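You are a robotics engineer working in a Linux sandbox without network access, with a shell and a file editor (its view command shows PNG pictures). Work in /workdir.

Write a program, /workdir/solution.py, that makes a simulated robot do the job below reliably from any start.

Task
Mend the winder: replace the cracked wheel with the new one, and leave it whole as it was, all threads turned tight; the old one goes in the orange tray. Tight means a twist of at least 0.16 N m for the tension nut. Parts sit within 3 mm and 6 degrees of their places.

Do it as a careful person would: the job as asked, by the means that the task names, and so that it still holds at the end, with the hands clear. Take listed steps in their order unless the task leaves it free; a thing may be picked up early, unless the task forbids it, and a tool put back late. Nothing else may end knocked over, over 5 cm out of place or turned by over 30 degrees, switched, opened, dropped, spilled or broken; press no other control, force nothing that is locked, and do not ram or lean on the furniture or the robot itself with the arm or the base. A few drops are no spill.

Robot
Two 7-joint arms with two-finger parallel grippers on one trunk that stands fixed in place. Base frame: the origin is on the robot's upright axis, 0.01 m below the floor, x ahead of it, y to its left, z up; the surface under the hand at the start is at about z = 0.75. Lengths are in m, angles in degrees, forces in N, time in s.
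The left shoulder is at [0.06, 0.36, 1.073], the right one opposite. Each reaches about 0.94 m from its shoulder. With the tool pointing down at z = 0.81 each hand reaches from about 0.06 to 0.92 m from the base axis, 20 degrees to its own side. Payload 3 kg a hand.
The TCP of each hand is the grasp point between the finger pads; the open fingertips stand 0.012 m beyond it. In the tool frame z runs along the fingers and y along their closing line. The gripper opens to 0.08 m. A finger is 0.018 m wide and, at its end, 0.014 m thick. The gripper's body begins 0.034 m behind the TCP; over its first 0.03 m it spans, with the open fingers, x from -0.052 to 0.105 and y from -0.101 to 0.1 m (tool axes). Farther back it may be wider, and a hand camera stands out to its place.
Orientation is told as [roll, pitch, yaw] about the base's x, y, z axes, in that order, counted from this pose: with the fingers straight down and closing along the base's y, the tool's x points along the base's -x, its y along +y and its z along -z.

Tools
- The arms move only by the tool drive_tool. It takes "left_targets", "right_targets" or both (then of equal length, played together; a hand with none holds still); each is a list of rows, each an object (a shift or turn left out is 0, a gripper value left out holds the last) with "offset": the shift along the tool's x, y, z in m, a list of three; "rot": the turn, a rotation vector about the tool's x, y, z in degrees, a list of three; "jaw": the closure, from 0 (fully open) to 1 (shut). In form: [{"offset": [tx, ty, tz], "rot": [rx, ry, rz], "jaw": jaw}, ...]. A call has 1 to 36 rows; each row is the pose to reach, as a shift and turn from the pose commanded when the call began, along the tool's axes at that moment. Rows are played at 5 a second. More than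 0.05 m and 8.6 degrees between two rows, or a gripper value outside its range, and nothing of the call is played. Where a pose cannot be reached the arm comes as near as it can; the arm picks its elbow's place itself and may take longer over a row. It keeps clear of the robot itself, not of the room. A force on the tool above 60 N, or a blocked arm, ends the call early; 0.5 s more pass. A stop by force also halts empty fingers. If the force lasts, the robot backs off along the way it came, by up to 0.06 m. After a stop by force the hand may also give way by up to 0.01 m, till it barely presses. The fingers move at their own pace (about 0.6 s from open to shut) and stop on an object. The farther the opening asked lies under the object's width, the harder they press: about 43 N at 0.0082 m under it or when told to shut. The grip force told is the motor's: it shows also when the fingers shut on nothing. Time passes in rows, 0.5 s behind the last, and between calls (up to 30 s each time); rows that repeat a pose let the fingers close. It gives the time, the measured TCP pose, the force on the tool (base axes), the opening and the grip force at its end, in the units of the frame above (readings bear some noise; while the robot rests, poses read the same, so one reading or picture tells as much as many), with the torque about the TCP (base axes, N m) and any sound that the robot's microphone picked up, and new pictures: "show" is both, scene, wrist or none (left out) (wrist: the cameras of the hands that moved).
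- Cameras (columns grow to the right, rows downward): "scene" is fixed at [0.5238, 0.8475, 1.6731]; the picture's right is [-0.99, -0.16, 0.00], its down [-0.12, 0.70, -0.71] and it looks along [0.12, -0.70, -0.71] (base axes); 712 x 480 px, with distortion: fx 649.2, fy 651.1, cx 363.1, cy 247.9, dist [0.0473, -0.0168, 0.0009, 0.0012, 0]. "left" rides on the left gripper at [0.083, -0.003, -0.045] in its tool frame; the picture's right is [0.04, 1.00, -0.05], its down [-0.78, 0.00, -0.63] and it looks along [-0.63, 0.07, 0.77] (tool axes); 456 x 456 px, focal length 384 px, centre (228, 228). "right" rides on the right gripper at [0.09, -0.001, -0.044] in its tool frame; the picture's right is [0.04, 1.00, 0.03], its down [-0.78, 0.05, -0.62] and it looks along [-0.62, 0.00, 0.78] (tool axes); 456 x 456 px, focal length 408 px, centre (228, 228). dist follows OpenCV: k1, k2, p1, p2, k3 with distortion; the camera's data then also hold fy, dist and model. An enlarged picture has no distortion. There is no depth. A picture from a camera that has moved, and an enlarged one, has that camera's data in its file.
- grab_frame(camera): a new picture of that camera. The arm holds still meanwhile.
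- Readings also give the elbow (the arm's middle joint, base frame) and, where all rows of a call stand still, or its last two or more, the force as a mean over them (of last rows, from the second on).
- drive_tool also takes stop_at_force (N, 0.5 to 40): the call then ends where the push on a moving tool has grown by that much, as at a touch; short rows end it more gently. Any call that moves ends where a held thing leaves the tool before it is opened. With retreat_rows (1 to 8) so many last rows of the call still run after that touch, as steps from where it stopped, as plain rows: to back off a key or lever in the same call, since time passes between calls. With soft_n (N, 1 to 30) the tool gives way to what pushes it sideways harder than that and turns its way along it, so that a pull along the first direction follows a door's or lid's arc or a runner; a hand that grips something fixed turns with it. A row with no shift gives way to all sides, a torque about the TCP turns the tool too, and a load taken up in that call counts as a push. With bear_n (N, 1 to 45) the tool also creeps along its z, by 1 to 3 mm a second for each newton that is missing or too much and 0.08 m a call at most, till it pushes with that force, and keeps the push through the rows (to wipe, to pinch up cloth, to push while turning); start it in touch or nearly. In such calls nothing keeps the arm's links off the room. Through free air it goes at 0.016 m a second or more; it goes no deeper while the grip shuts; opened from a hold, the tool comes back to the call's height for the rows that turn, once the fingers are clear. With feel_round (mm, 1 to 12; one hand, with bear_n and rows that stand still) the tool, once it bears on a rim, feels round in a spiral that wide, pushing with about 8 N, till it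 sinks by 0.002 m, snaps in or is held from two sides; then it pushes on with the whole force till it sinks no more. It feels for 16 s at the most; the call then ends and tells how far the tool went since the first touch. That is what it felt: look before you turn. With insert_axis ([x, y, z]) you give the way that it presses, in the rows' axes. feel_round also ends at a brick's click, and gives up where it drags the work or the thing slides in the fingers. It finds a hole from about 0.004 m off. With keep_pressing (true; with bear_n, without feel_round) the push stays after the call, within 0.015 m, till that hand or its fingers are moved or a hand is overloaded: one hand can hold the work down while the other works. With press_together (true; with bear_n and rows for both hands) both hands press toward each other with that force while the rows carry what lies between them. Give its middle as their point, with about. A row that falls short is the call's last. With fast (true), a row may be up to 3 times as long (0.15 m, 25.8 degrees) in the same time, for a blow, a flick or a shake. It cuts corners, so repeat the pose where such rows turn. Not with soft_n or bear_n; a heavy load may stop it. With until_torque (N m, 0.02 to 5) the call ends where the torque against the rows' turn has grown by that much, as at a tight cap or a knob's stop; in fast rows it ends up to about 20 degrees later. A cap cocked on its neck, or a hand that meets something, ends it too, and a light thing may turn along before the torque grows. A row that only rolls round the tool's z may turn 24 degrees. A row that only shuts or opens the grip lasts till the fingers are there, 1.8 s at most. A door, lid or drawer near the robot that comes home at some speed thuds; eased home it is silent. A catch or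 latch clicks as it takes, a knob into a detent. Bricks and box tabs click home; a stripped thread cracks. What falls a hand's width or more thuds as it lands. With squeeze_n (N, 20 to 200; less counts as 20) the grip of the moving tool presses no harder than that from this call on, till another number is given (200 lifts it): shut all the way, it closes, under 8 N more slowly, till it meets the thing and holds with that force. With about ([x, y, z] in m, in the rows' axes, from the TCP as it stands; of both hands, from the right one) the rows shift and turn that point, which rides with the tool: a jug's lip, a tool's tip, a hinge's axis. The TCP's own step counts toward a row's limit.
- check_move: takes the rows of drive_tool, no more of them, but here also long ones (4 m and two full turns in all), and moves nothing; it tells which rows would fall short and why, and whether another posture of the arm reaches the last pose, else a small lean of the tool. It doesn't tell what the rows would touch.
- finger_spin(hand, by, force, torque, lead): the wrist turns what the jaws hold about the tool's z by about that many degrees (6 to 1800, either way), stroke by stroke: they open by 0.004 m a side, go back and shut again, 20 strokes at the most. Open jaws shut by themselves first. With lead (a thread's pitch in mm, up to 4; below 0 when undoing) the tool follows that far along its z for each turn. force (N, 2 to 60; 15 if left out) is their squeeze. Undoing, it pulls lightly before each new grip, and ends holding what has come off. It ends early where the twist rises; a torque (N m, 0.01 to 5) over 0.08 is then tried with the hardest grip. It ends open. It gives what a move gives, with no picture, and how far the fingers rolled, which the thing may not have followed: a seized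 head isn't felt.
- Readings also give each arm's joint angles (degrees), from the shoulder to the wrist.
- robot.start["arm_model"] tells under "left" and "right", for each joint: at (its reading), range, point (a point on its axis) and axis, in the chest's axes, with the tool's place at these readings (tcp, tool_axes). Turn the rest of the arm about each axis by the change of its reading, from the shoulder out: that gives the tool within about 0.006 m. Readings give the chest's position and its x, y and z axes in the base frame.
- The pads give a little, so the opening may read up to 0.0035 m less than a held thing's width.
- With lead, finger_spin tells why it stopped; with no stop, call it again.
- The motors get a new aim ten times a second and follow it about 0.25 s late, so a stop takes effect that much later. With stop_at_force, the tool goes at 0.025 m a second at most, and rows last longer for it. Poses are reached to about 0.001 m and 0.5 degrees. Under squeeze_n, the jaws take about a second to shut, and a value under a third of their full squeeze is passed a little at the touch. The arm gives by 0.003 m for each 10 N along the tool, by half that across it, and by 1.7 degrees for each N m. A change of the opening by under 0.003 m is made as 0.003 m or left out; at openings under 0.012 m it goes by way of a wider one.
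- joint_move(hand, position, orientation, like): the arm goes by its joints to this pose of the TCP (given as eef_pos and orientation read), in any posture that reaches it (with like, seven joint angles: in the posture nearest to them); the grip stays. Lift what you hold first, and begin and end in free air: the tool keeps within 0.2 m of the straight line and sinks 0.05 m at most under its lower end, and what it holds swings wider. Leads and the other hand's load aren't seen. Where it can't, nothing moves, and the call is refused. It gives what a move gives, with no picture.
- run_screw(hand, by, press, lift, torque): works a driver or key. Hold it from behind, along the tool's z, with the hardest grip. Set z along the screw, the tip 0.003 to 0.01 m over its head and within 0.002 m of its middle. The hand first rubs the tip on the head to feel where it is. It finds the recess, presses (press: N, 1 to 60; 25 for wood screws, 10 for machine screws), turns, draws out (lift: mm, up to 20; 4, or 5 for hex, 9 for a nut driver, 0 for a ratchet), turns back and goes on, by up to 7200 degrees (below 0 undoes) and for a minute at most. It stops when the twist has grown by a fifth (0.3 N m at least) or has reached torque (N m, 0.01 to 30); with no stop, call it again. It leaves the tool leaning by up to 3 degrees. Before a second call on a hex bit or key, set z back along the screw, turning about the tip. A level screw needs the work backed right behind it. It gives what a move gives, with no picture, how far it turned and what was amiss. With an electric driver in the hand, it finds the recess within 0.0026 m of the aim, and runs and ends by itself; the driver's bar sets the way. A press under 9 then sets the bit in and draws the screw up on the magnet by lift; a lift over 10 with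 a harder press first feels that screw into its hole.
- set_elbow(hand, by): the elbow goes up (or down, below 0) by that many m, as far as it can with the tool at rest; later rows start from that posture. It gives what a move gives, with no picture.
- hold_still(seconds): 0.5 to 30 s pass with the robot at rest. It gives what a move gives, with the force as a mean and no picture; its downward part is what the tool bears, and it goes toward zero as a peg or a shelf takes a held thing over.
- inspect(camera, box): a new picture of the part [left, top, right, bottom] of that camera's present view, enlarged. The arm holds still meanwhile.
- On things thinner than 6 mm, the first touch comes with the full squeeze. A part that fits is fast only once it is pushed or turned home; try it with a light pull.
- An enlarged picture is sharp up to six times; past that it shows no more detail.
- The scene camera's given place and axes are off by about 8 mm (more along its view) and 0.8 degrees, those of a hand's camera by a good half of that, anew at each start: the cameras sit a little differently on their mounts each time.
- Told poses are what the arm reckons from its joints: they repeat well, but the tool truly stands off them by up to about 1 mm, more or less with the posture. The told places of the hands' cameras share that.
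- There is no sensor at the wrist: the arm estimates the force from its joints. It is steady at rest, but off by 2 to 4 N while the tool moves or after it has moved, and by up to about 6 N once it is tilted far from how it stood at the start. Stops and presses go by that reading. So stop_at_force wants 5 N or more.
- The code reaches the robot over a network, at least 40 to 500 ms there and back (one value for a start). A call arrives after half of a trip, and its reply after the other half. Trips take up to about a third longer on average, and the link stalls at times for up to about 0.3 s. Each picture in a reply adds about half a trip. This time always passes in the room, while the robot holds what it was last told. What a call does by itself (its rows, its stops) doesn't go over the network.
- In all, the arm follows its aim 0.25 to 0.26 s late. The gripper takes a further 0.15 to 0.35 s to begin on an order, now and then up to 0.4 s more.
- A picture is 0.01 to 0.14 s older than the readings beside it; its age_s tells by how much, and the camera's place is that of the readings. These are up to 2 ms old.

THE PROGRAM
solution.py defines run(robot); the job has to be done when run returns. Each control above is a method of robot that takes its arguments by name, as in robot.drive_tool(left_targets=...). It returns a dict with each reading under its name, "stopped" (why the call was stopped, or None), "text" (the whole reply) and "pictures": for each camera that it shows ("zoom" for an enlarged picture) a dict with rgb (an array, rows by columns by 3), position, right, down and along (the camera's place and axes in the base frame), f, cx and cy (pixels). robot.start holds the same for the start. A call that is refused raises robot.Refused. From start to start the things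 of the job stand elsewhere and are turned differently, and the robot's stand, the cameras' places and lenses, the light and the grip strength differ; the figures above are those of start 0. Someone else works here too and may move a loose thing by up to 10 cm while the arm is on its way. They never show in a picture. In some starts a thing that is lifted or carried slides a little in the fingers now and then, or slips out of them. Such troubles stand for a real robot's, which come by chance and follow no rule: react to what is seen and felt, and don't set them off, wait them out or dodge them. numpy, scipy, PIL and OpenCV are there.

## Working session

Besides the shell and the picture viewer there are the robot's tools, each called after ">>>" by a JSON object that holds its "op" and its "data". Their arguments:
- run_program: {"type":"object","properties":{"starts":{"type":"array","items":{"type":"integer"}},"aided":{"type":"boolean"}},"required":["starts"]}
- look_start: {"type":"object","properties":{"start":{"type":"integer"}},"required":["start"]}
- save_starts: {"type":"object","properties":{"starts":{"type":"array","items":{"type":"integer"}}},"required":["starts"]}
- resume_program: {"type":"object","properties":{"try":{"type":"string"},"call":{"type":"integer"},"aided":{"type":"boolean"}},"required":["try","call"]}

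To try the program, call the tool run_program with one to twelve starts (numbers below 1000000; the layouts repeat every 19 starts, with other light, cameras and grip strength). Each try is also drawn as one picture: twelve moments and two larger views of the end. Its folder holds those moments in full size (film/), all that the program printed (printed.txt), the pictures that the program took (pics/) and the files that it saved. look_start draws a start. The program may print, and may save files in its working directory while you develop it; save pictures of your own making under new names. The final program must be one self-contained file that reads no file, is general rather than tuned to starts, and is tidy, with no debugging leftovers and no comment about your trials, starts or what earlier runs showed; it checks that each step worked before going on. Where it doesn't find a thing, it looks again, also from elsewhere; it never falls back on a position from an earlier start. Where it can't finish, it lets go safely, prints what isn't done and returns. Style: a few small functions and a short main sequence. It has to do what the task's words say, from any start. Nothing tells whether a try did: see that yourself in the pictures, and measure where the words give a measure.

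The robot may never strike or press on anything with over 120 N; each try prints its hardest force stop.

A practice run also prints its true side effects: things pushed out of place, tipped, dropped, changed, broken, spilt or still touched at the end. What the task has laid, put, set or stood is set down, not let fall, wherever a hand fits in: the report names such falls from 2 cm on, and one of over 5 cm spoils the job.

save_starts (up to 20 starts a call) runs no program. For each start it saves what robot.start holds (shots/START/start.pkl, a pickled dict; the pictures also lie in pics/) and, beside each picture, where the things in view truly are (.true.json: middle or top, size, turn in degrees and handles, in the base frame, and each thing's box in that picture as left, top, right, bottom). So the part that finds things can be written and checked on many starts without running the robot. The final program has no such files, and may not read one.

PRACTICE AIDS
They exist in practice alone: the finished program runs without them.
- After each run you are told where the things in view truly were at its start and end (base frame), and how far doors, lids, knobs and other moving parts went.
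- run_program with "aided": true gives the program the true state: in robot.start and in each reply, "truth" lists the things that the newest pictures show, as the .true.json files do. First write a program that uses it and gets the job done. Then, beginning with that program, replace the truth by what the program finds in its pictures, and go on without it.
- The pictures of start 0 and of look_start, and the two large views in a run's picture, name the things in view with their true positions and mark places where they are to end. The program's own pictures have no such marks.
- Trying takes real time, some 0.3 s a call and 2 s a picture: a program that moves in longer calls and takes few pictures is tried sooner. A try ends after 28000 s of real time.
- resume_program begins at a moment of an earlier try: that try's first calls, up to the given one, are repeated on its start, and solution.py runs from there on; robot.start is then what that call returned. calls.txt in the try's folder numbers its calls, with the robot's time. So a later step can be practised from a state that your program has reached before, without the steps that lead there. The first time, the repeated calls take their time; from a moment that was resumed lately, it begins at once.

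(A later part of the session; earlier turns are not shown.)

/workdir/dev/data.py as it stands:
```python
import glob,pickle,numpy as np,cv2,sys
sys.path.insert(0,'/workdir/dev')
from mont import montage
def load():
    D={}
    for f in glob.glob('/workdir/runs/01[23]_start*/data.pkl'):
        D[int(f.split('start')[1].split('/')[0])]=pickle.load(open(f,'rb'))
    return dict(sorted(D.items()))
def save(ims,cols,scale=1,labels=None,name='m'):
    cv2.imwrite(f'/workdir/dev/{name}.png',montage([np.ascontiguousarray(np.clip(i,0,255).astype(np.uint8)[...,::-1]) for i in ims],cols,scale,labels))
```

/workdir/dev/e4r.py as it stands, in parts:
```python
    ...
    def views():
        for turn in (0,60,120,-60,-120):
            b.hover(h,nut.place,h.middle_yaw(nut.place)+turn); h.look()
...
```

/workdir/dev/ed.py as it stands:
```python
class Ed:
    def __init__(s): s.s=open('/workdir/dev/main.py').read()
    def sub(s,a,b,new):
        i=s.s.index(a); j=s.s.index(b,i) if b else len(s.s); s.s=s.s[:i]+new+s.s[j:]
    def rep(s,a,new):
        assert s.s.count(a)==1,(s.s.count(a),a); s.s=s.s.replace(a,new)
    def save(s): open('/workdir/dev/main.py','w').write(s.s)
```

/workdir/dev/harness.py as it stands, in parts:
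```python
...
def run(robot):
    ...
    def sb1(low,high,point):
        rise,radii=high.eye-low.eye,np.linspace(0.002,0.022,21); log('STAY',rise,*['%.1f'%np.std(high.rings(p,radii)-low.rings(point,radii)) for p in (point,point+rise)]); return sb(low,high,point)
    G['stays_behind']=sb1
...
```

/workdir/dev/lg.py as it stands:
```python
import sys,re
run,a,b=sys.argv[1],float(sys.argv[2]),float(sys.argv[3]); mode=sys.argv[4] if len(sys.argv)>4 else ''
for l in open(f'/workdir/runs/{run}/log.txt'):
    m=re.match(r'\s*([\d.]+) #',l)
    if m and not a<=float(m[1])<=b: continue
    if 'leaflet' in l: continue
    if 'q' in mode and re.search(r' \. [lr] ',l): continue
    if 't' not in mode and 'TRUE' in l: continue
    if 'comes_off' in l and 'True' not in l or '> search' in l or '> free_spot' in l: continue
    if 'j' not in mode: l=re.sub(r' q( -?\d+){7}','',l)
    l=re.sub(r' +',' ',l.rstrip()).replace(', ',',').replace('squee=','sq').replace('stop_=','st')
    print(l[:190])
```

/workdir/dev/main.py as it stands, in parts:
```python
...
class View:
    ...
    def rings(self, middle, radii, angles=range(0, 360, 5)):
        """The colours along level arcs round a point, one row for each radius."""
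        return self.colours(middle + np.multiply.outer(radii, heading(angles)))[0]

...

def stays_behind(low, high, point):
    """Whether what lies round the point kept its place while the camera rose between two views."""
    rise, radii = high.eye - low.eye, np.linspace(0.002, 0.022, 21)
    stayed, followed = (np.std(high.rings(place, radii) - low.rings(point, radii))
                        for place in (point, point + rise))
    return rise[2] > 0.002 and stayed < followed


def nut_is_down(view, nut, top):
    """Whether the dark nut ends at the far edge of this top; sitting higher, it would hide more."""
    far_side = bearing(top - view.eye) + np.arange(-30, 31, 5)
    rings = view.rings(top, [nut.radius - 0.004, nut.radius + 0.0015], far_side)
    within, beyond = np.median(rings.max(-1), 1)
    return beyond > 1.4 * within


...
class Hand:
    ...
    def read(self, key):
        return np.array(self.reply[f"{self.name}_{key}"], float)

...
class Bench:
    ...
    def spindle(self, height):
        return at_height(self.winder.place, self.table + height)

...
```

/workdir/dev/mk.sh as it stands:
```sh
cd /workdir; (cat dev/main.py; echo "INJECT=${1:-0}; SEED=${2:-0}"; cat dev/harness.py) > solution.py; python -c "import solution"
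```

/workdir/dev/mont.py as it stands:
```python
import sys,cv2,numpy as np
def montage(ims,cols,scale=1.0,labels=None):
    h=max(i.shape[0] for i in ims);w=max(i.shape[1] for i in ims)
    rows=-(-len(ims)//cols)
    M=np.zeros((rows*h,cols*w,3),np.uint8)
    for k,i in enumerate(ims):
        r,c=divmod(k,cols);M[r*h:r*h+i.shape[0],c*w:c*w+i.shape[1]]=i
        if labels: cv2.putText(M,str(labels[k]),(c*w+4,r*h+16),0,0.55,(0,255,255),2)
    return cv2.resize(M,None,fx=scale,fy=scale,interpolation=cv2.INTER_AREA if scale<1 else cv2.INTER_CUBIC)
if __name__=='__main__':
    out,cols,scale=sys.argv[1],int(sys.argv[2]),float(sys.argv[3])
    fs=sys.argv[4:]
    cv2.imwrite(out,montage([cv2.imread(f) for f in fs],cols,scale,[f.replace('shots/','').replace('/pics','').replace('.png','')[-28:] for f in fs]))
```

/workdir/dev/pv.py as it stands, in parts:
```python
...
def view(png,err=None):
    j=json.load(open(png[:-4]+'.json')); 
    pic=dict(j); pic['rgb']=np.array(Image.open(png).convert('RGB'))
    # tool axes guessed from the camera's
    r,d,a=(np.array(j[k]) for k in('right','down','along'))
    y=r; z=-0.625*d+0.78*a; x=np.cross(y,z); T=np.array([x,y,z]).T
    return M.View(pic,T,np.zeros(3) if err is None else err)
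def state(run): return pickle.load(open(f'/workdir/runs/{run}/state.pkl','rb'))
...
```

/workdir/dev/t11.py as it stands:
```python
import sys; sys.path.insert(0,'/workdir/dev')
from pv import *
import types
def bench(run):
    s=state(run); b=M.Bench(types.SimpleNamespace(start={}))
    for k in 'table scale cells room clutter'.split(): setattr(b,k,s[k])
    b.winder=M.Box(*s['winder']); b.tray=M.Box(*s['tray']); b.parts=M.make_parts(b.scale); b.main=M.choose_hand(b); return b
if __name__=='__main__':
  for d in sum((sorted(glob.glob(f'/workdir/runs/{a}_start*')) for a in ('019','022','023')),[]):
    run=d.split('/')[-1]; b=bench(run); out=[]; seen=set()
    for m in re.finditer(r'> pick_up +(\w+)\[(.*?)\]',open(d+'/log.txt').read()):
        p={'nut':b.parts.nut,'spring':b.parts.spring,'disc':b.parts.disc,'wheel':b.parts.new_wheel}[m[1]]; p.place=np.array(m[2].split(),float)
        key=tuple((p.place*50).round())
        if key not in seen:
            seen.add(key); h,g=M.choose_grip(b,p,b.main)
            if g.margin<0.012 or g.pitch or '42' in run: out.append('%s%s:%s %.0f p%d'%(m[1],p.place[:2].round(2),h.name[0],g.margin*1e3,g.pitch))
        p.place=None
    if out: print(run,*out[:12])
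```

```bash
cd /workdir && grep STAY runs/030_start58/log.txt; python dev/lg.py 030_start58 0 150 t | grep -v "TRUE [pcno]\|TRUE tension" | cut -c1-150 | head -16;  python dev/lg.py 030_start58 190 400 | cut -c1-150 | tail -22
```

```text
138.0 #4  STAY [-0.0007 -0.0003  0.0047] 33.6 28.8
156.2 #17   STAY [0.0005 0.0002 0.0051] 31.5 29.3
196.2 #42   STAY [-0.0003  0.0007  0.0061] 39.6 4.1
221.7 #58   STAY [ 0.0001 -0.0006  0.0046] 18.1 39.0
 0.0 #0 > choose_hand
 0.0 #0 < choose_hand right
136.7 #1 . r 2 0.7385 -0.0658 h0.1032 [0.1,-0.4,-156.5] F [-0.2,1.3,-6.5] Mz 0.01 w 0.0257 32.0
136.7 #1 TRUE bobbin winder [0.739,-0.065,0.793] -106.0 0 [0.744,0.842]
138.0 #3 . r 2 0.7382 -0.0656 h0.1076 [-0.1,0.0,-156.5] F [-1.2,2.5,-7.7] Mz 0.02 w 0.0257 32.2
138.0 #3 TRUE bobbin winder [0.739,-0.064,0.797] -106.0 0 [0.748,0.845]
138.0 #4 STAY [-0.0007 -0.0003 0.0047] 33.6 28.8
140.0 #5 . r 5 st6 0.7393 -0.0669 h0.1032 [-0.1,0.0,-156.5] F [-0.1,2.4,-8.1] Mz 0.07 w 0.0257 31.8
140.0 #5 TRUE bobbin winder [0.74,-0.065,0.793] -106.0 0 [0.744,0.841]
141.9 #6 . r 1 sq30 0.7398 -0.0669 h0.1031 [-0.3,0.1,-156.5] F [-0.3,2.0,-0.4] Mz 0.1 w 0.0367 0.1
141.9 #6 TRUE bobbin winder [0.74,-0.065,0.792] -106.0 0 [0.744,0.841]
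145.0 #7 . r 12 0.7390 -0.0669 h0.1054 [0.4,-0.1,-67.0] F [-0.9,-1.3,-0.3] Mz -0.19 w 0.0367 0.1
146.1 #8 . r 2 0.7387 -0.0668 h0.1030 [-0.2,0.2,-66.7] F [-0.4,-0.3,1.1] Mz -0.2 w 0.0367 0.1
147.4 #9 . r 1 sq30 0.7390 -0.0668 h0.1033 [-0.3,0.2,-66.7] F [1.9,-1.6,0.8] Mz -0.01 w 0.0257 31.7
147.4 #9 TRUE bobbin winder [0.738,-0.066,0.792] -106.0 0 [0.744,0.841]
210.8 #50 . r 1 sq30 0.7389 -0.0658 h0.1080 [0.1,0.0,-156.5] F [0.4,0.7,-0.8] Mz 0.03 w 0.0365 0.1
213.9 #51 . r 12 0.7387 -0.0661 h0.1077 [0.0,0.1,-67.1] F [-0.1,-0.4,0.4] Mz 0.12 w 0.0365 0.0
215.0 #52 . r 2 0.7385 -0.0661 h0.1075 [0.0,0.1,-66.6] F [0.4,-0.8,-0.4] Mz 0.15 w 0.0365 0.1
216.1 #53 . r 1 sq30 0.7391 -0.0654 h0.1075 [0.0,0.1,-66.6] F [-0.2,-0.8,-0.5] Mz 0.26 w 0.0256 32.0
219.3 #54 . r 12 0.7390 -0.0661 h0.1075 [0.2,-0.1,-156.3] F [0.5,-1.2,-0.6] Mz 0.05 w 0.0256 32.0
220.4 #55 . r 2 0.7389 -0.0660 h0.1085 [0.2,-0.1,-156.4] F [0.3,-1.2,-1.4] Mz 0.07 w 0.0256 32.1
221.7 #57 . r 2 0.7389 -0.0661 h0.1125 [-0.4,0.2,-156.4] F [-0.8,-1.3,-0.9] Mz 0.1 w 0.0256 32.2
221.7 #58 STAY [ 0.0001 -0.0006 0.0046] 18.1 39.0
221.7 #58 < comes_off True
224.7 #59 . r 10 st6 0.7389 -0.0656 h0.1449 [0.2,0.0,-156.5] F [1.0,0.4,0.1] Mz -0.03 w 0.0256 32.0
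224.7 #59 > park right nut
224.7 #59 < free_spot ([0.644 0.026 0.7435] (0.015 -26.54 0))
224.7 #59 > set_down right nut [0.644 0.026 0.7435] (0.015 -26.54 0)
231.4 #60 . r 30 0.6442 0.0262 h0.1458 [0.2,0.3,-26.4] F [-1.2,-0.5,0.9] Mz -0.07 w 0.0256 32.4
233.5 #61 . r 7 0.6441 0.0249 h0.0436 [-0.1,0.0,-26.8] F [0.1,0.1,0.6] Mz 0.03 w 0.0256 32.3
238.9 #62 . r 28 st6 0.6448 0.0266 h0.0138 [-0.1,0.0,-26.8] F [0.2,0.3,1.0] Mz -0.11 w 0.0256 31.9 TOUCH
240.4 #63 . r 8 st6 0.6443 0.0261 h0.0137 [-0.1,0.0,-26.8] F [0.8,-0.3,1.0] Mz -0.08 w 0.0256 32.1 TOUCH
241.5 #64 . r 1 sq30 0.6443 0.0262 h0.0137 [-0.1,0.0,-26.8] F [0.8,-0.3,1.0] Mz -0.09 w 0.0356 0.1
241.5 #64 < set_down True
241.5 #64 < park True
243.6 #65 . r 7 0.6437 0.0263 h0.1456 [-0.1,0.0,-26.8] F [-0.8,-0.9,-0.2] Mz -0.01 w 0.0356 0.0
243.6 #65 END cpu 0 table 0.7435 scale 0.9622 [array([0.,0.,0.]),array([ 0.0022,-0.0045,-0.0095])] ([ 0.7388 -0.0659 0.7868] -24.5 [0.0867 0.1831])
```

```bash
cd /workdir && cat > dev/t19.py <<'E'
import sys; sys.path.insert(0,'/workdir/dev')
from t11 import *
from data import save
run=sys.argv[1]; b=bench(run); s=state(run); P=sorted(glob.glob(f'/workdir/runs/{run}/pics/*.png'))[-8:]
V=[view(p,s['err']['right']) for p in P]; pt=b.spindle(b.parts.disc.seat); radii=np.linspace(.002,.022,21)
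for lo,hi in zip(V[::2],V[1::2]):
    print((hi.eye-lo.eye).round(4),[int(np.std(hi.rings(pt+M.UP*z*.001,radii)-lo.rings(pt,radii))) for z in range(-3,10)])
save([v.rgb for v in V],4,0.6,[os.path.basename(p) for p in P])
E
python dev/t19.py 030_start58
```

```text
[-0.0008 -0.0003  0.0047] [37, 35, 35, 34, 31, 28, 24, 12, 22, 29, 31, 33, 34]
[0.0004 0.0002 0.0051] [39, 37, 35, 31, 29, 23, 15, 26, 31, 32, 34, 36, 37]
[-0.0003  0.0007  0.0061] [45, 44, 42, 40, 39, 37, 34, 32, 29, 25, 29, 33, 34]
[ 0.0001 -0.0006  0.0046] [32, 26, 16, 17, 28, 31, 35, 37, 37, 40, 42, 44, 46]
```

View /workdir/dev/m.png

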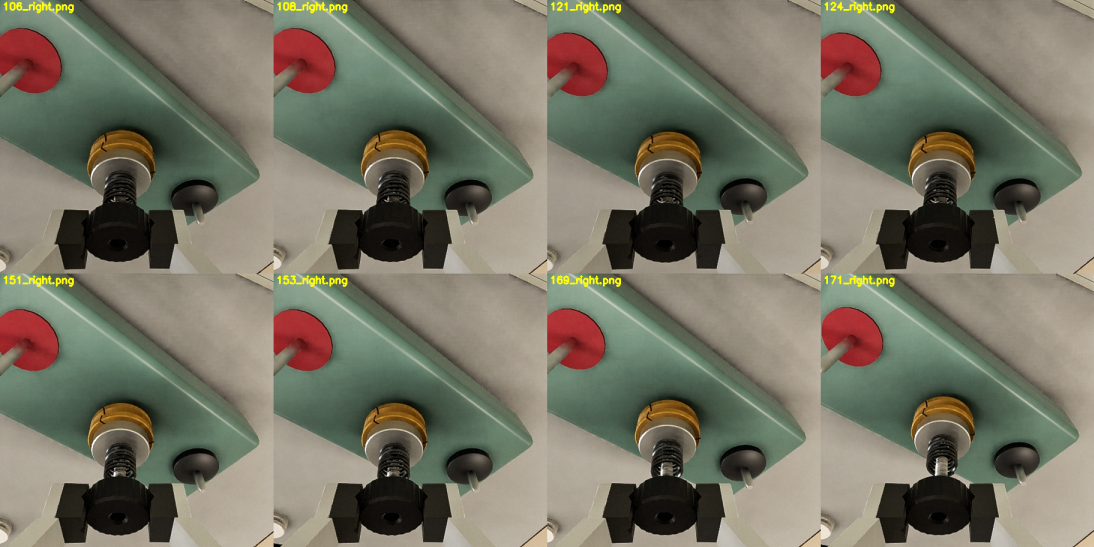

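```bash
cd /workdir && python - <<'E'
import sys; sys.path.insert(0,'dev')
from ed import Ed
e=Ed()
e.sub('def stays_behind(','def nut_is_down(','''def stays_behind(low, high, point):
    """Whether what lies round the point kept its place while the camera rose between two views."""
    carried = high.eye + (point - low.eye) @ low.axes.T @ high.axes
    radii = np.linspace(0.002, 0.022, 21)
    if_left, if_carried = (np.std(high.rings(place, radii) - low.rings(point, radii))
                           for place in (point, carried))
    return carried[2] > point[2] + 0.002 and if_left < if_carried


''')
e.save()
s=open('dev/harness.py').read()
s=s.replace("(point,point+rise)","(point,high.eye+(point-low.eye)@low.axes.T@high.axes)")
open('dev/harness.py','w').write(s)
s=open('dev/sm.py').read()
s=s.replace("    tq=[]\n","        if 'STAY' in l: ev.append(t+':stay'+'/'.join(l.split()[-2:]))\n    tq=[]\n")
open('dev/sm.py','w').write(s)
E
sed -i 's/^save/for lo,hi in zip(V[::2],V[1::2]): print([int(np.std(hi.rings(p,radii)-lo.rings(pt,radii))) for p in (pt,hi.eye+(pt-lo.eye)@lo.axes.T@hi.axes)])\nsave/' dev/t19.py; python dev/t19.py 030_start58 | tail -4; sh dev/mk.sh 0
```

```text
[34, 5]
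[31, 4]
[40, 2]
[17, 37]
```

>>> {"op": "run_program", "data": {"starts": [100,101,102,103,104,105,106,107,108,109,110,111], "aided": false}}

```text
start 100: the program ran to its end; ended at 761 s after 322 calls; force stops 0; side effects: none; picture: runs/031_start100/film.png
truly, at the start (base frame, m): bobbin winder middle [0.421, 0.009, 0.784], turned -80.0 degrees; new wheel middle [0.646, -0.092, 0.74], turned 167.0 degrees; pressure disc middle [0.421, 0.009, 0.803], turned -80.0 degrees; tension nut middle [0.421, 0.009, 0.833], turned -80.0 degrees; cracked wheel middle [0.421, 0.009, 0.792], turned -80.0 degrees; orange tray top [0.574, 0.131, 0.737], turned -112.0 degrees; orange tray middle [0.574, 0.131, 0.745], turned -112.0 degrees; binding strip middle [0.533, 0.446, 0.753], turned -67.0 degrees; card rest middle [0.463, 0.464, 0.741], turned -67.0 degrees; cream cotton swatch middle [0.385, 0.479, 0.751], turned -67.0 degrees; cone holder middle [0.662, -0.369, 0.751], turned -110.0 degrees; cone holder middle [0.785, -0.344, 0.751], turned -19.0 degrees; leaflet middle [0.842, 0.148, 0.863], turned -70.0 degrees
truly, at the end (base frame, m): bobbin winder middle [0.421, 0.011, 0.784], turned -75.0 degrees; new wheel middle [0.421, 0.011, 0.792], turned -145.0 degrees; pressure disc middle [0.421, 0.011, 0.803], turned -75.0 degrees; tension spring middle [0.421, 0.011, 0.816], turned -75.0 degrees; tension nut middle [0.421, 0.011, 0.833], turned -67.0 degrees; cracked wheel middle [0.577, 0.13, 0.743], turned -103.0 degrees; orange tray top [0.575, 0.131, 0.737], turned -112.0 degrees; cream cotton swatch middle [0.385, 0.479, 0.751], turned -67.0 degrees; binding nut middle [0.419, 0.398, 0.756], turned -67.0 degrees; card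 rest middle [0.463, 0.464, 0.741], turned -67.0 degrees; binding strip middle [0.533, 0.446, 0.753], turned -67.0 degrees; purple lining swatch middle [0.532, 0.541, 0.751], turned -67.0 degrees; swatch book back middle [0.45, 0.677, 0.752], turned -64.0 degrees

start 101: the program ran to its end; ended at 886 s after 428 calls; force stops 0; side effects: none; picture: runs/031_start101/film.png
truly, at the start (base frame, m): bobbin winder middle [0.754, 0.055, 0.796], turned -82.0 degrees; new wheel middle [0.608, 0.122, 0.753], turned 69.0 degrees; pressure disc middle [0.754, 0.055, 0.814], turned -82.0 degrees; tension spring middle [0.754, 0.055, 0.827], turned -82.0 degrees; tension nut middle [0.754, 0.055, 0.844], turned -82.0 degrees; cracked wheel middle [0.754, 0.055, 0.804], turned -82.0 degrees; orange tray top [0.623, 0.251, 0.75], turned -88.0 degrees; binding strip middle [0.635, 0.438, 0.766], turned -104.0 degrees; binding nut middle [0.526, 0.465, 0.77], turned -104.0 degrees; card rest middle [0.595, 0.492, 0.754], turned -104.0 degrees; orange tray middle [0.623, 0.251, 0.76], turned -88.0 degrees; purple lining swatch middle [0.688, 0.513, 0.764], turned -104.0 degrees; cream cotton swatch middle [0.547, 0.548, 0.764], turned -104.0 degrees; swatch book back middle [0.615, 0.686, 0.769], turned -85.0 degrees
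truly, at the end (base frame, m): bobbin winder middle [0.756, 0.056, 0.796], turned -81.0 degrees; new wheel middle [0.755, 0.056, 0.804], turned 72.0 degrees; pressure disc middle [0.756, 0.056, 0.814], turned -122.0 degrees; tension spring middle [0.758, 0.056, 0.827], turned 126.0 degrees; tension nut middle [0.756, 0.056, 0.844], turned 117.0 degrees; cracked wheel middle [0.627, 0.25, 0.757], turned -81.0 degrees; orange tray top [0.623, 0.251, 0.75], turned -88.0 degrees; binding nut middle [0.526, 0.465, 0.77], turned -104.0 degrees; cream cotton swatch middle [0.547, 0.548, 0.764], turned -104.0 degrees; card rest middle [0.595, 0.492, 0.754], turned -104.0 degrees; binding strip middle [0.635, 0.438, 0.766], turned -104.0 degrees

start 102: the program ran to its end; ended at 789 s after 339 calls; force stops 0; side effects: none; picture: runs/031_start102/film.png
truly, at the start (base frame, m): bobbin winder middle [0.646, 0.209, 0.792], turned -30.0 degrees; new wheel middle [0.716, 0.065, 0.748], turned -106.0 degrees; pressure disc middle [0.646, 0.209, 0.809], turned -30.0 degrees; tension nut middle [0.646, 0.209, 0.839], turned -30.0 degrees; cracked wheel middle [0.646, 0.209, 0.799], turned -30.0 degrees; orange tray top [0.565, 0.382, 0.745], turned -63.0 degrees; binding nut middle [0.437, 0.56, 0.764], turned -99.0 degrees; orange tray middle [0.565, 0.382, 0.754], turned -63.0 degrees; binding strip middle [0.55, 0.543, 0.761], turned -99.0 degrees; card rest middle [0.506, 0.596, 0.749], turned -99.0 degrees; cream cotton swatch middle [0.452, 0.651, 0.758], turned -99.0 degrees; purple lining swatch middle [0.598, 0.629, 0.758], turned -99.0 degrees
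truly, at the end (base frame, m): bobbin winder middle [0.649, 0.215, 0.792], turned -32.0 degrees; new wheel middle [0.649, 0.215, 0.799], turned -125.0 degrees; pressure disc middle [0.649, 0.215, 0.809], turned -53.0 degrees; tension spring middle [0.649, 0.216, 0.822], turned -54.0 degrees; tension nut middle [0.649, 0.215, 0.839], turned 154.0 degrees; cracked wheel middle [0.569, 0.382, 0.752], turned -82.0 degrees; orange tray top [0.565, 0.382, 0.745], turned -63.0 degrees; binding strip middle [0.55, 0.543, 0.761], turned -99.0 degrees; cream cotton swatch middle [0.452, 0.651, 0.758], turned -99.0 degrees; card rest middle [0.506, 0.596, 0.749], turned -99.0 degrees; orange tray middle [0.565, 0.382, 0.754], turned -63.0 degrees; purple lining swatch middle [0.598, 0.629, 0.758], turned -99.0 degrees

start 103: the program ran to its end; ended at 722 s after 337 calls; force stops 0; side effects: none; picture: runs/031_start103/film.png
truly, at the start (base frame, m): bobbin winder middle [0.658, -0.181, 0.791], turned -79.0 degrees; new wheel middle [0.829, -0.185, 0.745], turned -161.0 degrees; pressure disc middle [0.658, -0.181, 0.81], turned -79.0 degrees; tension nut middle [0.658, -0.181, 0.841], turned -79.0 degrees; cracked wheel middle [0.658, -0.181, 0.799], turned -79.0 degrees; orange tray top [0.682, 0.057, 0.742], turned -100.0 degrees; orange tray middle [0.682, 0.057, 0.75], turned -100.0 degrees; binding nut middle [0.71, 0.235, 0.763], turned -124.0 degrees; binding strip middle [0.808, 0.168, 0.76], turned -124.0 degrees; card rest middle [0.79, 0.238, 0.747], turned -124.0 degrees; cream cotton swatch middle [0.764, 0.313, 0.757], turned -124.0 degrees; purple lining swatch middle [0.891, 0.226, 0.757], turned -124.0 degrees
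truly, at the end (base frame, m): bobbin winder middle [0.658, -0.18, 0.791], turned -79.0 degrees; new wheel middle [0.658, -0.18, 0.799], turned -122.0 degrees; pressure disc middle [0.658, -0.18, 0.81], turned -80.0 degrees; tension nut middle [0.658, -0.18, 0.841], turned -92.0 degrees; cracked wheel middle [0.685, 0.06, 0.749], turned -81.0 degrees; orange tray top [0.682, 0.057, 0.742], turned -100.0 degrees

start 104: the program ran to its end; ended at 387 s after 222 calls; force stops 0; side effects: winder wheel old was dropped, not set down; picture: runs/031_start104/film.png
truly, at the start (base frame, m): bobbin winder middle [0.603, 0.007, 0.787], turned -91.0 degrees; new wheel middle [0.634, -0.146, 0.744], turned -168.0 degrees; pressure disc middle [0.603, 0.007, 0.805], turned -91.0 degrees; tension nut middle [0.603, 0.007, 0.834], turned -91.0 degrees; cracked wheel middle [0.603, 0.007, 0.794], turned -91.0 degrees; orange tray top [0.639, 0.21, 0.742], turned -74.0 degrees; orange tray middle [0.639, 0.21, 0.75], turned -74.0 degrees; binding strip middle [0.713, 0.398, 0.759], turned -107.0 degrees; leaflet middle [0.879, 0.054, 0.875], turned -93.0 degrees; card rest middle [0.676, 0.454, 0.746], turned -107.0 degrees; cream cotton swatch middle [0.63, 0.514, 0.756], turned -107.0 degrees
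truly, at the end (base frame, m): bobbin winder middle [0.603, 0.007, 0.787], turned -87.0 degrees; new wheel middle [0.634, -0.146, 0.744], turned -168.0 degrees; pressure disc middle [0.62, -0.23, 0.742], turned -72.0 degrees; tension spring middle [0.708, -0.206, 0.747], turned -72.0 degrees; tension nut middle [0.556, -0.189, 0.745], turned 88.0 degrees; orange tray top [0.639, 0.21, 0.742], turned -74.0 degrees; binding nut middle [0.604, 0.432, 0.762], turned -107.0 degrees; cream cotton swatch middle [0.63, 0.514, 0.756], turned -107.0 degrees
Stopped: the cracked wheel is not to be seen within reach. Not done: put the cracked wheel in the tray, fit the new wheel, refit the disc, refit the spring, screw the nut tight.

start 105: the program ran to its end; ended at 895 s after 421 calls; force stops 0; side effects: none; picture: runs/031_start105/film.png
truly, at the start (base frame, m): bobbin winder middle [0.772, -0.077, 0.793], turned -110.0 degrees; new wheel middle [0.774, -0.247, 0.746], turned 125.0 degrees; pressure disc middle [0.772, -0.077, 0.812], turned -110.0 degrees; tension spring middle [0.772, -0.077, 0.826], turned -110.0 degrees; tension nut middle [0.772, -0.077, 0.844], turned -110.0 degrees; cracked wheel middle [0.772, -0.077, 0.801], turned -110.0 degrees; orange tray top [0.744, 0.141, 0.743], turned -71.0 degrees; binding nut middle [0.674, 0.33, 0.762], turned -120.0 degrees; orange tray middle [0.744, 0.141, 0.751], turned -71.0 degrees; binding strip middle [0.779, 0.27, 0.759], turned -120.0 degrees; card rest middle [0.753, 0.337, 0.747], turned -120.0 degrees; cream cotton swatch middle [0.719, 0.409, 0.756], turned -120.0 degrees; cone holder middle [0.811, -0.549, 0.757], turned -144.0 degrees; purple lining swatch middle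 [0.856, 0.331, 0.756], turned -120.0 degrees
truly, at the end (base frame, m): bobbin winder middle [0.776, -0.076, 0.793], turned -108.0 degrees; new wheel middle [0.776, -0.075, 0.801], turned 39.0 degrees; pressure disc middle [0.776, -0.075, 0.812], turned -87.0 degrees; tension spring middle [0.776, -0.075, 0.826], turned -87.0 degrees; tension nut middle [0.776, -0.076, 0.844], turned 170.0 degrees; cracked wheel middle [0.748, 0.139, 0.75], turned -26.0 degrees; orange tray top [0.745, 0.14, 0.743], turned -71.0 degrees

start 106: the program ran to its end; ended at 1045 s after 470 calls; force stops 0; side effects: none; picture: runs/031_start106/film.png
truly, at the start (base frame, m): bobbin winder middle [0.723, -0.009, 0.781], turned -93.0 degrees; new wheel middle [0.845, 0.081, 0.737], turned 155.0 degrees; pressure disc middle [0.723, -0.009, 0.799], turned -93.0 degrees; tension spring middle [0.723, -0.009, 0.812], turned -93.0 degrees; tension nut middle [0.723, -0.009, 0.829], turned -93.0 degrees; cracked wheel middle [0.723, -0.009, 0.788], turned -93.0 degrees; orange tray top [0.766, 0.177, 0.734], turned -81.0 degrees; binding nut middle [0.718, 0.357, 0.753], turned -123.0 degrees; orange tray middle [0.766, 0.177, 0.742], turned -81.0 degrees; binding strip middle [0.815, 0.293, 0.75], turned -123.0 degrees; card rest middle [0.796, 0.361, 0.738], turned -123.0 degrees; cream cotton swatch middle [0.769, 0.433, 0.748], turned -123.0 degrees
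truly, at the end (base frame, m): bobbin winder middle [0.724, -0.008, 0.781], turned -91.0 degrees; new wheel middle [0.724, -0.008, 0.788], turned 72.0 degrees; pressure disc middle [0.724, -0.008, 0.799], turned -81.0 degrees; tension spring middle [0.723, -0.009, 0.812], turned -79.0 degrees; tension nut middle [0.724, -0.008, 0.829], turned -80.0 degrees; cracked wheel middle [0.772, 0.175, 0.741], turned -98.0 degrees; orange tray top [0.767, 0.177, 0.734], turned -81.0 degrees

start 107: the program ran to its end; ended at 720 s after 362 calls; force stops 0; side effects: none; picture: runs/031_start107/film.png
truly, at the start (base frame, m): bobbin winder middle [0.677, -0.276, 0.795], turned -74.0 degrees; new wheel middle [0.621, -0.498, 0.751], turned -136.0 degrees; pressure disc middle [0.677, -0.276, 0.813], turned -74.0 degrees; tension spring middle [0.677, -0.276, 0.826], turned -74.0 degrees; tension nut middle [0.677, -0.276, 0.843], turned -74.0 degrees; cracked wheel middle [0.677, -0.276, 0.802], turned -74.0 degrees; orange tray top [0.666, -0.041, 0.748], turned -87.0 degrees; cone holder middle [0.629, -0.69, 0.762], turned -82.0 degrees; orange tray middle [0.666, -0.041, 0.756], turned -87.0 degrees; binding nut middle [0.697, 0.127, 0.767], turned -100.0 degrees; cone pad middle [0.567, -0.818, 0.748], turned -103.0 degrees
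truly, at the end (base frame, m): bobbin winder middle [0.677, -0.276, 0.795], turned -74.0 degrees; new wheel middle [0.678, -0.276, 0.802], turned -111.0 degrees; pressure disc middle [0.677, -0.275, 0.813], turned -73.0 degrees; tension spring middle [0.678, -0.276, 0.826], turned -74.0 degrees; tension nut middle [0.677, -0.276, 0.843], turned -105.0 degrees; cracked wheel middle [0.668, -0.038, 0.754], turned -102.0 degrees; orange tray top [0.666, -0.041, 0.748], turned -87.0 degrees

start 108: the program ran to its end; ended at 791 s after 425 calls; force stops 0; side effects: none; picture: runs/031_start108/film.png
truly, at the start (base frame, m): bobbin winder middle [0.734, 0.078, 0.802], turned -122.0 degrees; new wheel middle [0.728, -0.102, 0.755], turned 180.0 degrees; pressure disc middle [0.734, 0.078, 0.821], turned -122.0 degrees; tension spring middle [0.734, 0.078, 0.835], turned -122.0 degrees; tension nut middle [0.734, 0.078, 0.854], turned -122.0 degrees; cracked wheel middle [0.734, 0.078, 0.81], turned -122.0 degrees; orange tray top [0.574, 0.15, 0.752], turned -167.0 degrees; cone holder middle [0.592, -0.351, 0.765], turned -59.0 degrees; orange tray middle [0.574, 0.15, 0.761], turned -167.0 degrees; binding nut middle [0.698, 0.471, 0.77], turned -94.0 degrees; cone holder middle [0.739, -0.401, 0.765], turned -96.0 degrees
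truly, at the end (base frame, m): bobbin winder middle [0.735, 0.078, 0.802], turned -122.0 degrees; new wheel middle [0.735, 0.078, 0.81], turned 117.0 degrees; pressure disc middle [0.735, 0.078, 0.821], turned -121.0 degrees; tension spring middle [0.735, 0.079, 0.835], turned -121.0 degrees; tension nut middle [0.735, 0.078, 0.854], turned -40.0 degrees; cracked wheel middle [0.579, 0.147, 0.759], turned -122.0 degrees; orange tray top [0.574, 0.15, 0.752], turned -167.0 degrees; cone pad middle [0.525, -0.553, 0.752], turned -105.0 degrees; cone pad middle [0.548, -0.466, 0.752], turned -105.0 degrees; cone holder middle [0.592, -0.351, 0.765], turned -59.0 degrees; cone pad middle [0.635, -0.489, 0.752], turned -105.0 degrees

start 109: the program ran to its end; ended at 683 s after 339 calls; force stops 0; side effects: none; picture: runs/031_start109/film.png
truly, at the start (base frame, m): bobbin winder middle [0.703, 0.151, 0.799], turned -114.0 degrees; new wheel middle [0.597, 0.002, 0.753], turned -11.0 degrees; pressure disc middle [0.703, 0.151, 0.818], turned -114.0 degrees; tension spring middle [0.703, 0.151, 0.832], turned -114.0 degrees; tension nut middle [0.703, 0.151, 0.85], turned -114.0 degrees; cracked wheel middle [0.703, 0.151, 0.807], turned -114.0 degrees; orange tray top [0.581, 0.376, 0.75], turned -70.0 degrees; orange tray middle [0.581, 0.376, 0.759], turned -70.0 degrees; binding strip middle [0.643, 0.507, 0.766], turned -121.0 degrees; card rest middle [0.618, 0.571, 0.754], turned -121.0 degrees; cone holder middle [0.781, -0.324, 0.763], turned -59.0 degrees; purple lining swatch middle [0.717, 0.56, 0.763], turned -121.0 degrees
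truly, at the end (base frame, m): bobbin winder middle [0.703, 0.151, 0.799], turned -114.0 degrees; new wheel middle [0.704, 0.151, 0.807], turned -80.0 degrees; pressure disc middle [0.704, 0.151, 0.818], turned -108.0 degrees; tension spring middle [0.703, 0.151, 0.832], turned -113.0 degrees; tension nut middle [0.703, 0.151, 0.85], turned 28.0 degrees; cracked wheel middle [0.585, 0.375, 0.757], turned -77.0 degrees; orange tray top [0.583, 0.375, 0.75], turned -70.0 degrees; binding nut middle [0.54, 0.57, 0.769], turned -121.0 degrees; orange tray middle [0.583, 0.375, 0.759], turned -70.0 degrees; cream cotton swatch middle [0.584, 0.641, 0.763], turned -121.0 degrees; binding strip middle [0.643, 0.507, 0.766], turned -121.0 degrees; card rest middle [0.618, 0.571, 0.754], turned -121.0 degrees

start 110: the program ran to its end; ended at 771 s after 403 calls; force stops 0; side effects: none; picture: runs/031_start110/film.png
truly, at the start (base frame, m): bobbin winder middle [0.702, 0.011, 0.801], turned -81.0 degrees; new wheel middle [0.724, -0.228, 0.755], turned 31.0 degrees; pressure disc middle [0.702, 0.011, 0.82], turned -81.0 degrees; tension spring middle [0.702, 0.011, 0.834], turned -81.0 degrees; tension nut middle [0.702, 0.011, 0.852], turned -81.0 degrees; cracked wheel middle [0.702, 0.011, 0.809], turned -81.0 degrees; orange tray top [0.692, 0.235, 0.752], turned -97.0 degrees; binding nut middle [0.646, 0.364, 0.77], turned -56.0 degrees; cream cotton swatch middle [0.593, 0.444, 0.764], turned -56.0 degrees; orange tray middle [0.692, 0.235, 0.76], turned -97.0 degrees; card rest middle [0.671, 0.439, 0.755], turned -56.0 degrees; binding strip middle [0.742, 0.429, 0.767], turned -56.0 degrees; purple lining swatch middle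 [0.716, 0.528, 0.764], turned -56.0 degrees
truly, at the end (base frame, m): bobbin winder middle [0.703, 0.01, 0.801], turned -77.0 degrees; new wheel middle [0.703, 0.01, 0.809], turned 58.0 degrees; pressure disc middle [0.702, 0.01, 0.82], turned -77.0 degrees; tension spring middle [0.702, 0.01, 0.834], turned -78.0 degrees; tension nut middle [0.703, 0.01, 0.852], turned 7.0 degrees; cracked wheel middle [0.696, 0.234, 0.759], turned -76.0 degrees; orange tray top [0.693, 0.235, 0.752], turned -97.0 degrees; cream cotton swatch middle [0.593, 0.444, 0.764], turned -56.0 degrees

start 111: the program ran to its end; ended at 786 s after 337 calls; force stops 0; side effects: none; picture: runs/031_start111/film.png
truly, at the start (base frame, m): bobbin winder middle [0.555, -0.003, 0.786], turned -54.0 degrees; new wheel middle [0.73, -0.199, 0.741], turned 94.0 degrees; pressure disc middle [0.555, -0.003, 0.805], turned -54.0 degrees; tension nut middle [0.555, -0.003, 0.836], turned -54.0 degrees; cracked wheel middle [0.555, -0.003, 0.794], turned -54.0 degrees; orange tray top [0.561, 0.184, 0.738], turned -81.0 degrees; orange tray middle [0.561, 0.184, 0.746], turned -81.0 degrees; binding strip middle [0.624, 0.436, 0.754], turned -82.0 degrees; card rest middle [0.563, 0.47, 0.742], turned -82.0 degrees; purple lining swatch middle [0.647, 0.525, 0.752], turned -82.0 degrees; leaflet middle [0.883, -0.021, 0.86], turned -92.0 degrees; cream cotton swatch middle [0.492, 0.502, 0.752], turned -82.0 degrees
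truly, at the end (base frame, m): bobbin winder middle [0.556, -0.003, 0.786], turned -55.0 degrees; orange tray top [0.561, 0.184, 0.738], turned -81.0 degrees; cream cotton swatch middle [0.492, 0.502, 0.752], turned -82.0 degrees; binding nut middle [0.504, 0.418, 0.757], turned -82.0 degrees; card rest middle [0.563, 0.47, 0.742], turned -82.0 degrees; binding strip middle [0.624, 0.436, 0.754], turned -82.0 degrees
```

```bash
cd /workdir && python dev/sm.py 031
```

```text
031_start100 761.2 #322  END cpu 9 picks 4 dyaw [] tq 0.1 0.13 0.16 0.43 | 215.3:stay22.4/41.7 
031_start101 885.8 #428  END cpu 9 picks 5 dyaw [] tq -0.02 0.34 0.31 0.41 | 233.1:stay18.9/41.4 464.0:Slipped@fit_spring 484.3:stand_up 648.3:tightenX 766.9:tightenX 834.0:tightenX 
031_start102 788.4 #339  END cpu 9 picks 4 dyaw [] tq 0.38 0.37 0.3 0.24 | 247.8:stay21.0/41.2 420.7:spiral 
031_start103 722.0 #337  END cpu 9 picks 5 dyaw [] tq 0.19 0.09 0.02 0.66 | 186.6:stay24.2/41.4 586.3:tightenX 
031_start104 386.6 #222  END cpu 12 picks 3 dyaw [] tq | 195.2:stay15.1/46.6 202.0:Slipped@set_down 381.9:Failed@search Stopped: the cracked wheel is not to be seen within reach. Not done: put the cracked wheel in the tray, fit the new wheel, refit the disc, refit the s
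031_start105 895.0 #421  END cpu 10 picks 6 dyaw [] tq 0.1 0.07 0.18 0.6 | 228.6:stay18.1/42.0 646.1:tightenX 734.5:tightenX 837.3:tightenX 
031_start106 1044.9 #470  END cpu 11 picks 8 dyaw [] tq 0.13 0.27 0.33 0.64 | 229.9:stay21.5/35.7 465.5:lay_in_trayX 591.0:short 592.1:short 593.3:short 594.5:short 
031_start107 719.6 #362  END cpu 9 picks 4 dyaw [] tq 0.11 0.08 0.09 0.66 | 200.0:stay9.2/31.7 343.8:spiral 565.3:tightenX 685.4:tightenX 
031_start108 790.8 #425  END cpu 10 picks 7 dyaw [] tq 0.14 0.14 0.32 0.52 | 207.5:stay22.6/33.0 408.4:spiral 638.2:tightenX 668.8:tightenX 698.8:tightenX 
031_start109 683.2 #339  END cpu 9 picks 4 dyaw [] tq 0.12 0.07 0.1 0.37 | 202.1:stay18.2/37.9 
031_start110 770.8 #403  END cpu 10 picks 6 dyaw [] tq 0.15 0.22 0.31 0.31 | 193.3:stay17.5/34.0 582.9:tightenX 636.0:tightenX 
031_start111 786.2 #337  END cpu 10 picks 6 dyaw [] tq -0.02 0.04 0.1 0.55 | 234.9:stay20.9/29.6 
```

```bash
cd /workdir && python dev/lg.py 031_start104 300 345 | cut -c1-170 | head -50; python dev/lg.py 031_start106 445 500 q | cut -c1-150;  python dev/lg.py 031_start106 575 610 | cut -c1-190
```

```text
303.4 #174 . r 27 st6 0.6037 0.0072 h0.0687 [0.1,0.0,-1.3] F [0.5,0.4,2.3] Mz -0.13 w 0.0512 0.0
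305.1 #175 . r 1 sq30 0.6037 0.0073 h0.0688 [-0.4,-0.1,-1.3] F [1.4,0.8,2.2] Mz -0.12 w 0.0361 31.5
309.9 #176 . r 21 st6 0.6031 0.0071 h0.1447 [0.1,0.0,-1.3] F [0.8,1.2,-0.7] Mz -0.21 w 0.0361 31.1
309.9 #176 < take_off right
309.9 #176 > park right wheel left
309.9 #176 < free_spot ([0.548 0.162 0.7379] (0.015 -58.07 0))
309.9 #176 > set_down right wheel [0.548 0.162 0.7379] (0.015 -58.07 0)
312.4 #177 . r 9 0.5485 0.1624 h0.1445 [0.1,-0.1,-58.1] F [0.8,-0.7,0.7] Mz 0.0 w 0.0361 31.0
314.2 #178 . r 6 0.5480 0.1618 h0.0488 [-0.1,0.0,-58.1] F [1.4,0.3,0.8] Mz -0.01 w 0.0361 30.8
319.7 #179 . r 29 st6 0.5481 0.1624 h0.0187 [-0.1,0.0,-58.1] F [0.1,1.5,0.7] Mz 0.01 w 0.0361 31.0 TOUCH
321.0 #180 . r 9 st6 0.5481 0.1625 h0.0187 [-0.1,0.0,-58.1] F [0.5,1.7,0.9] Mz -0.03 w 0.0361 31.0 TOUCH
322.5 #181 . r 1 sq30 0.5481 0.1625 h0.0188 [-0.1,0.0,-58.1] F [0.5,2.1,1.4] Mz -0.01 w 0.0451 0.0
322.5 #181 < set_down True
322.5 #181 < park True
322.5 #181 > pick_up wheel[0.548 0.162 0.7379] left
324.5 #182 . r 7 0.5476 0.1611 h0.1448 [0.1,0.1,-58.1] F [0.2,0.9,-0.4] Mz -0.06 w 0.0451 0.2
328.9 #183 . r 19 0.3827 -0.4792 h0.3809 [0.2,-0.1,-0.2] F [1.1,1.2,0.8] Mz -0.09 w 0.0451 0.0
332.6 #184 . l 12 0.5471 0.1620 h0.1445 [-0.1,0.1,-52.3] F [-1.6,0.9,0.0] Mz 0.03 w 0.0801 0.0
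335.4 #185 . l 1 sq30 0.5473 0.1607 h0.1445 [-0.1,0.1,-52.3] F [-1.6,1.6,0.0] Mz 0.01 w 0.049 0.1
337.0 #187 . l 4 0.5476 0.1627 h0.2609 [0.1,-0.2,-52.3] F [-1.7,-0.2,-0.2] Mz 0.05 w 0.049 0.0
340.5 #189 . l 13 0.5483 0.1620 h0.2197 [-0.1,0.1,37.6] F [-1.1,-0.5,1.1] Mz 0.03 w 0.049 0.0
461.0 #222 < search ([0.7703 0.1827 0.7341] 9.462 [0.0908 0.1019])
465.5 #226 < search ([0.7681 0.1807 0.7341] 8.915 [0.0921 0.1027])
465.5 #226 < lay_in_tray False
465.5 #226 > park right wheel right
465.5 #226 < free_spot ([ 0.82 -0.222 0.7301] (0.015 10.29 0))
465.5 #226 > set_down right wheel [ 0.82 -0.222 0.7301] (0.015 10.29 0)
479.7 #231 < set_down True
479.7 #231 < park True
479.7 #231 > pick_up wheel[ 0.82 -0.222 0.7301] left
484.4 #235 < search ([ 0.8197 -0.2222 0.7433] 0.01916 0.9421 yellow 0.8889)
497.1 #241 < pick_up right
497.1 #241 > park right wheel[ 0.8197 -0.2222 0.7301] left
497.1 #241 < free_spot ([0.66 0.138 0.7301] (0.00716 -5.307 0))
497.1 #241 > set_down right wheel[ 0.8197 -0.2222 0.7301] [0.66 0.138 0.7301] (0.00716 -5.307 0)
576.4 #282 . l 6 0.7712 0.1751 h0.1447 [0.0,0.0,-14.7] F [0.6,1.5,-2.1] Mz -0.06 w 0.0473 0.0
576.4 #283 < lay_in_tray True
576.4 #283 < bring None
576.4 #283 > bring wheel[0.8456 0.082 0.7301] fit
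576.4 #283 > pick_up wheel[0.8456 0.082 0.7301] right
581.1 #284 . l 17 0.8150 0.0930 h0.1455 [-0.1,-0.1,-139.4] F [0.6,1.8,-0.7] Mz 0.11 w 0.0473 0.1
582.5 #285 . l 1 sq30 0.8148 0.0929 h0.1453 [-0.1,-0.1,-139.4] F [0.5,1.7,-0.9] Mz 0.11 w 0.0503 0.1
582.5 #286 < search ([0.8456 0.081 0.7433] 0.01901 0.9702 light 1)
584.2 #287 . l 2 0.8154 0.0917 h0.1445 [0.0,0.4,-139.4] F [1.1,0.4,-2.0] Mz 0.28 w 0.0503 0.1
586.0 #288 . l 5 0.8450 0.0802 h0.0730 [0.1,24.9,-139.8] F [0.2,0.9,-0.8] Mz -0.02 w 0.0503 0.0
591.0 #290 . l 20 st6 0.8435 0.0822 h0.0225 [0.2,24.8,-139.7] F [3.0,1.1,-1.1] Mz 0.27 w 0.0503 0.2 left hand out of reach,approached as far as the arm can: row 19 (row 19: the arm is stretc
592.1 #291 . l 3 st6 0.8430 0.0822 h0.0210 [0.1,24.8,-139.7] F [-0.2,0.3,-1.2] Mz 0.2 w 0.0503 0.0 left hand out of reach,approached as far as the arm can: row 2 (row 2: the arm is stretched
593.3 #292 . l 3 st6 0.8419 0.0804 h0.0203 [0.2,24.8,-139.7] F [0.1,1.9,-1.5] Mz 0.01 w 0.0503 0.0 left hand out of reach,approached as far as the arm can: row 2 (row 2: the arm is stretched
594.5 #293 . l 3 st6 0.8420 0.0805 h0.0192 [0.1,24.8,-139.7] F [0.5,1.6,-2.7] Mz 0.04 w 0.0503 0.1 left hand out of reach,approached as far as the arm can: row 2 (row 2: the arm is stretched
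597.2 #294 . l 3 st6 0.8434 0.0822 h0.0189 [0.2,25.5,-139.7] F [2.0,3.1,-1.1] Mz -0.01 w 0.0503 0.1
599.0 #295 . l 1 sq30 0.8438 0.0816 h0.0191 [0.3,25.5,-139.7] F [1.3,1.9,-1.8] Mz 0.0 w 0.0372 26.1
601.2 #296 . l 7 0.8463 0.0810 h0.1448 [-0.1,25.2,-139.9] F [0.3,1.4,-2.0] Mz 0.04 w 0.0372 25.6
603.0 #297 . l 5 0.8153 0.0920 h0.1451 [0.0,0.2,-139.6] F [-0.6,1.1,-1.1] Mz 0.16 w 0.0372 26.5
603.0 #297 < pick_up left
603.0 #297 > park left wheel[0.8456 0.081 0.7301] right
603.0 #297 < free_spot ([ 0.652 -0.238 0.7301] (0.0117 -210.3 25))
603.0 #297 > set_down left wheel[0.8456 0.081 0.7301] [ 0.652 -0.238 0.7301] (0.0117 -210.3 25)
606.0 #298 . l 10 0.6223 -0.2084 h0.1445 [0.2,-0.2,149.8] F [0.4,0.1,-1.2] Mz -0.05 w 0.0372 25.2
607.7 #299 . l 5 0.6518 -0.2382 h0.1450 [0.0,25.0,149.6] F [0.1,0.8,-2.6] Mz -0.13 w 0.0372 26.4
609.7 #300 . l 6 0.6524 -0.2381 h0.0489 [0.1,25.0,149.6] F [0.3,1.1,-0.9] Mz 0.08 w 0.0372 26.6
```

View /workdir/runs/031_start104/film.png

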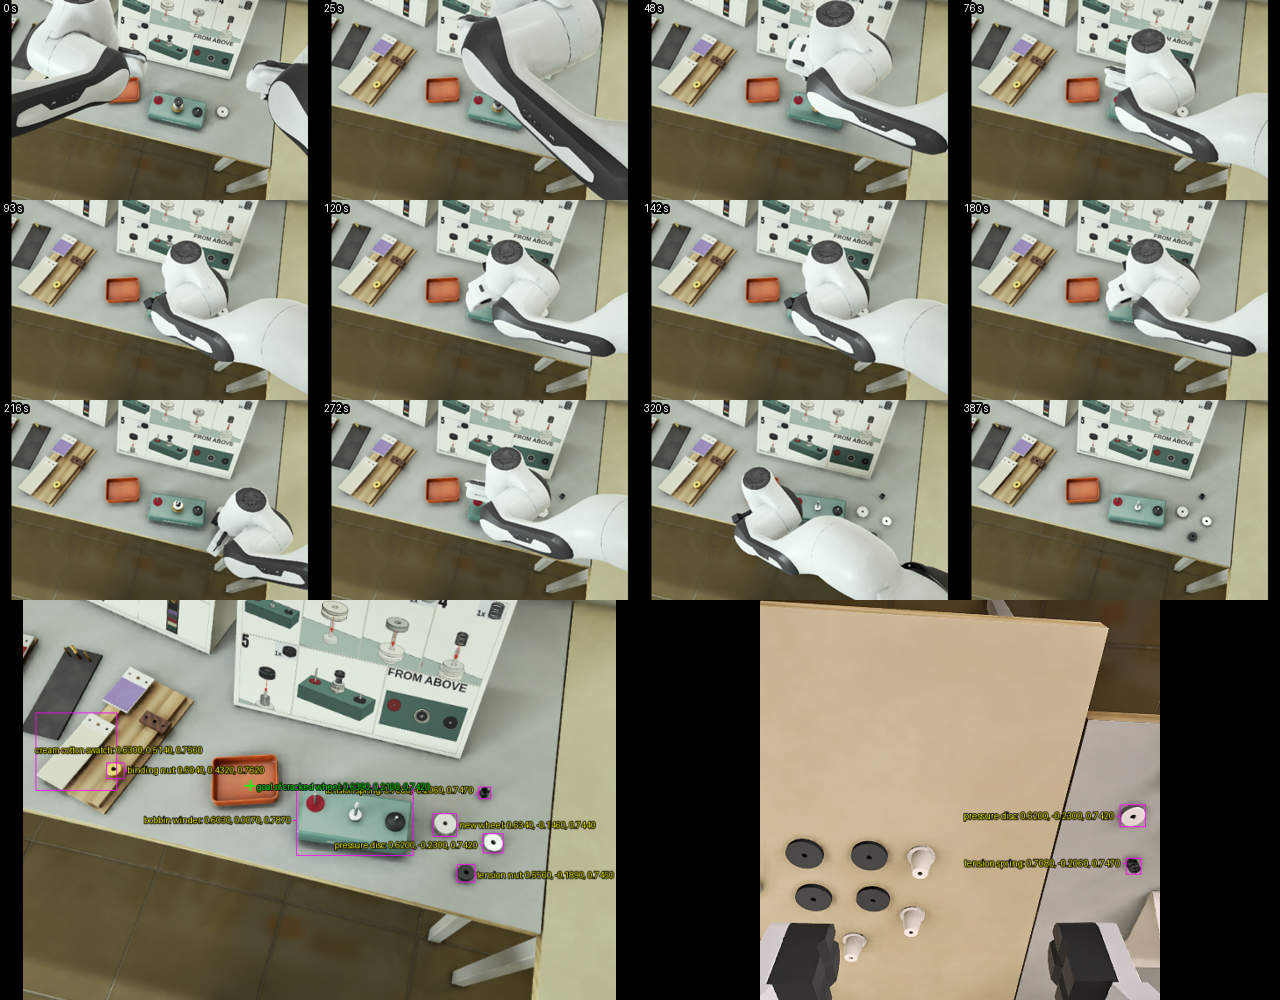

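```bash
cd /workdir && ls runs/031_start104/pics | grep png | tail -22 | head -8; grep -n -i "thud\|sound\|heard" runs/031_start104/log.txt | cut -c1-300; cat > dev/pics.py <<'E'
"""montage of a run's pictures: RUN first last [scale]"""
import sys; sys.path.insert(0,'/workdir/dev')
from pv import *
from data import save
P=sorted(glob.glob(f'/workdir/runs/{sys.argv[1]}/pics/*.png'),key=lambda p:int(os.path.basename(p).split('_')[0]))[int(sys.argv[2]):int(sys.argv[3]) or None]
save([np.array(Image.open(p).convert('RGB')) for p in P],4,float(sys.argv[4]) if len(sys.argv)>4 else .65,[os.path.basename(p) for p in P])
E
python dev/pics.py 031_start104 -17 -13
```

```text
159_right.png
161_right.png
174_right.png
189_right.png
204_right.png
221_left.png
224_left.png
226_left.png
155:202.0 #123       . r 22  0.5602 -0.1721 h0.1444 [-0.2, -0.1, 63.9] F [-0.2, 1.2, 0.8] Mz 0.04 w 0.0213 0.1 q -28 22 47 130 -26 38 -25 heard: thud stopped in row 20 (right hand): the held thing left the tool; the commanded pose is now the measured one
271:355.9 #195       . l 29  0.3853 0.4005 h0.3193 [-0.2, 0.2, -0.3] F [-0.3, -0.9, -0.5] Mz 0.07 w 0.049 0.1 q -35 -44 26 156 20 66 -24 heard: thud, thud
```

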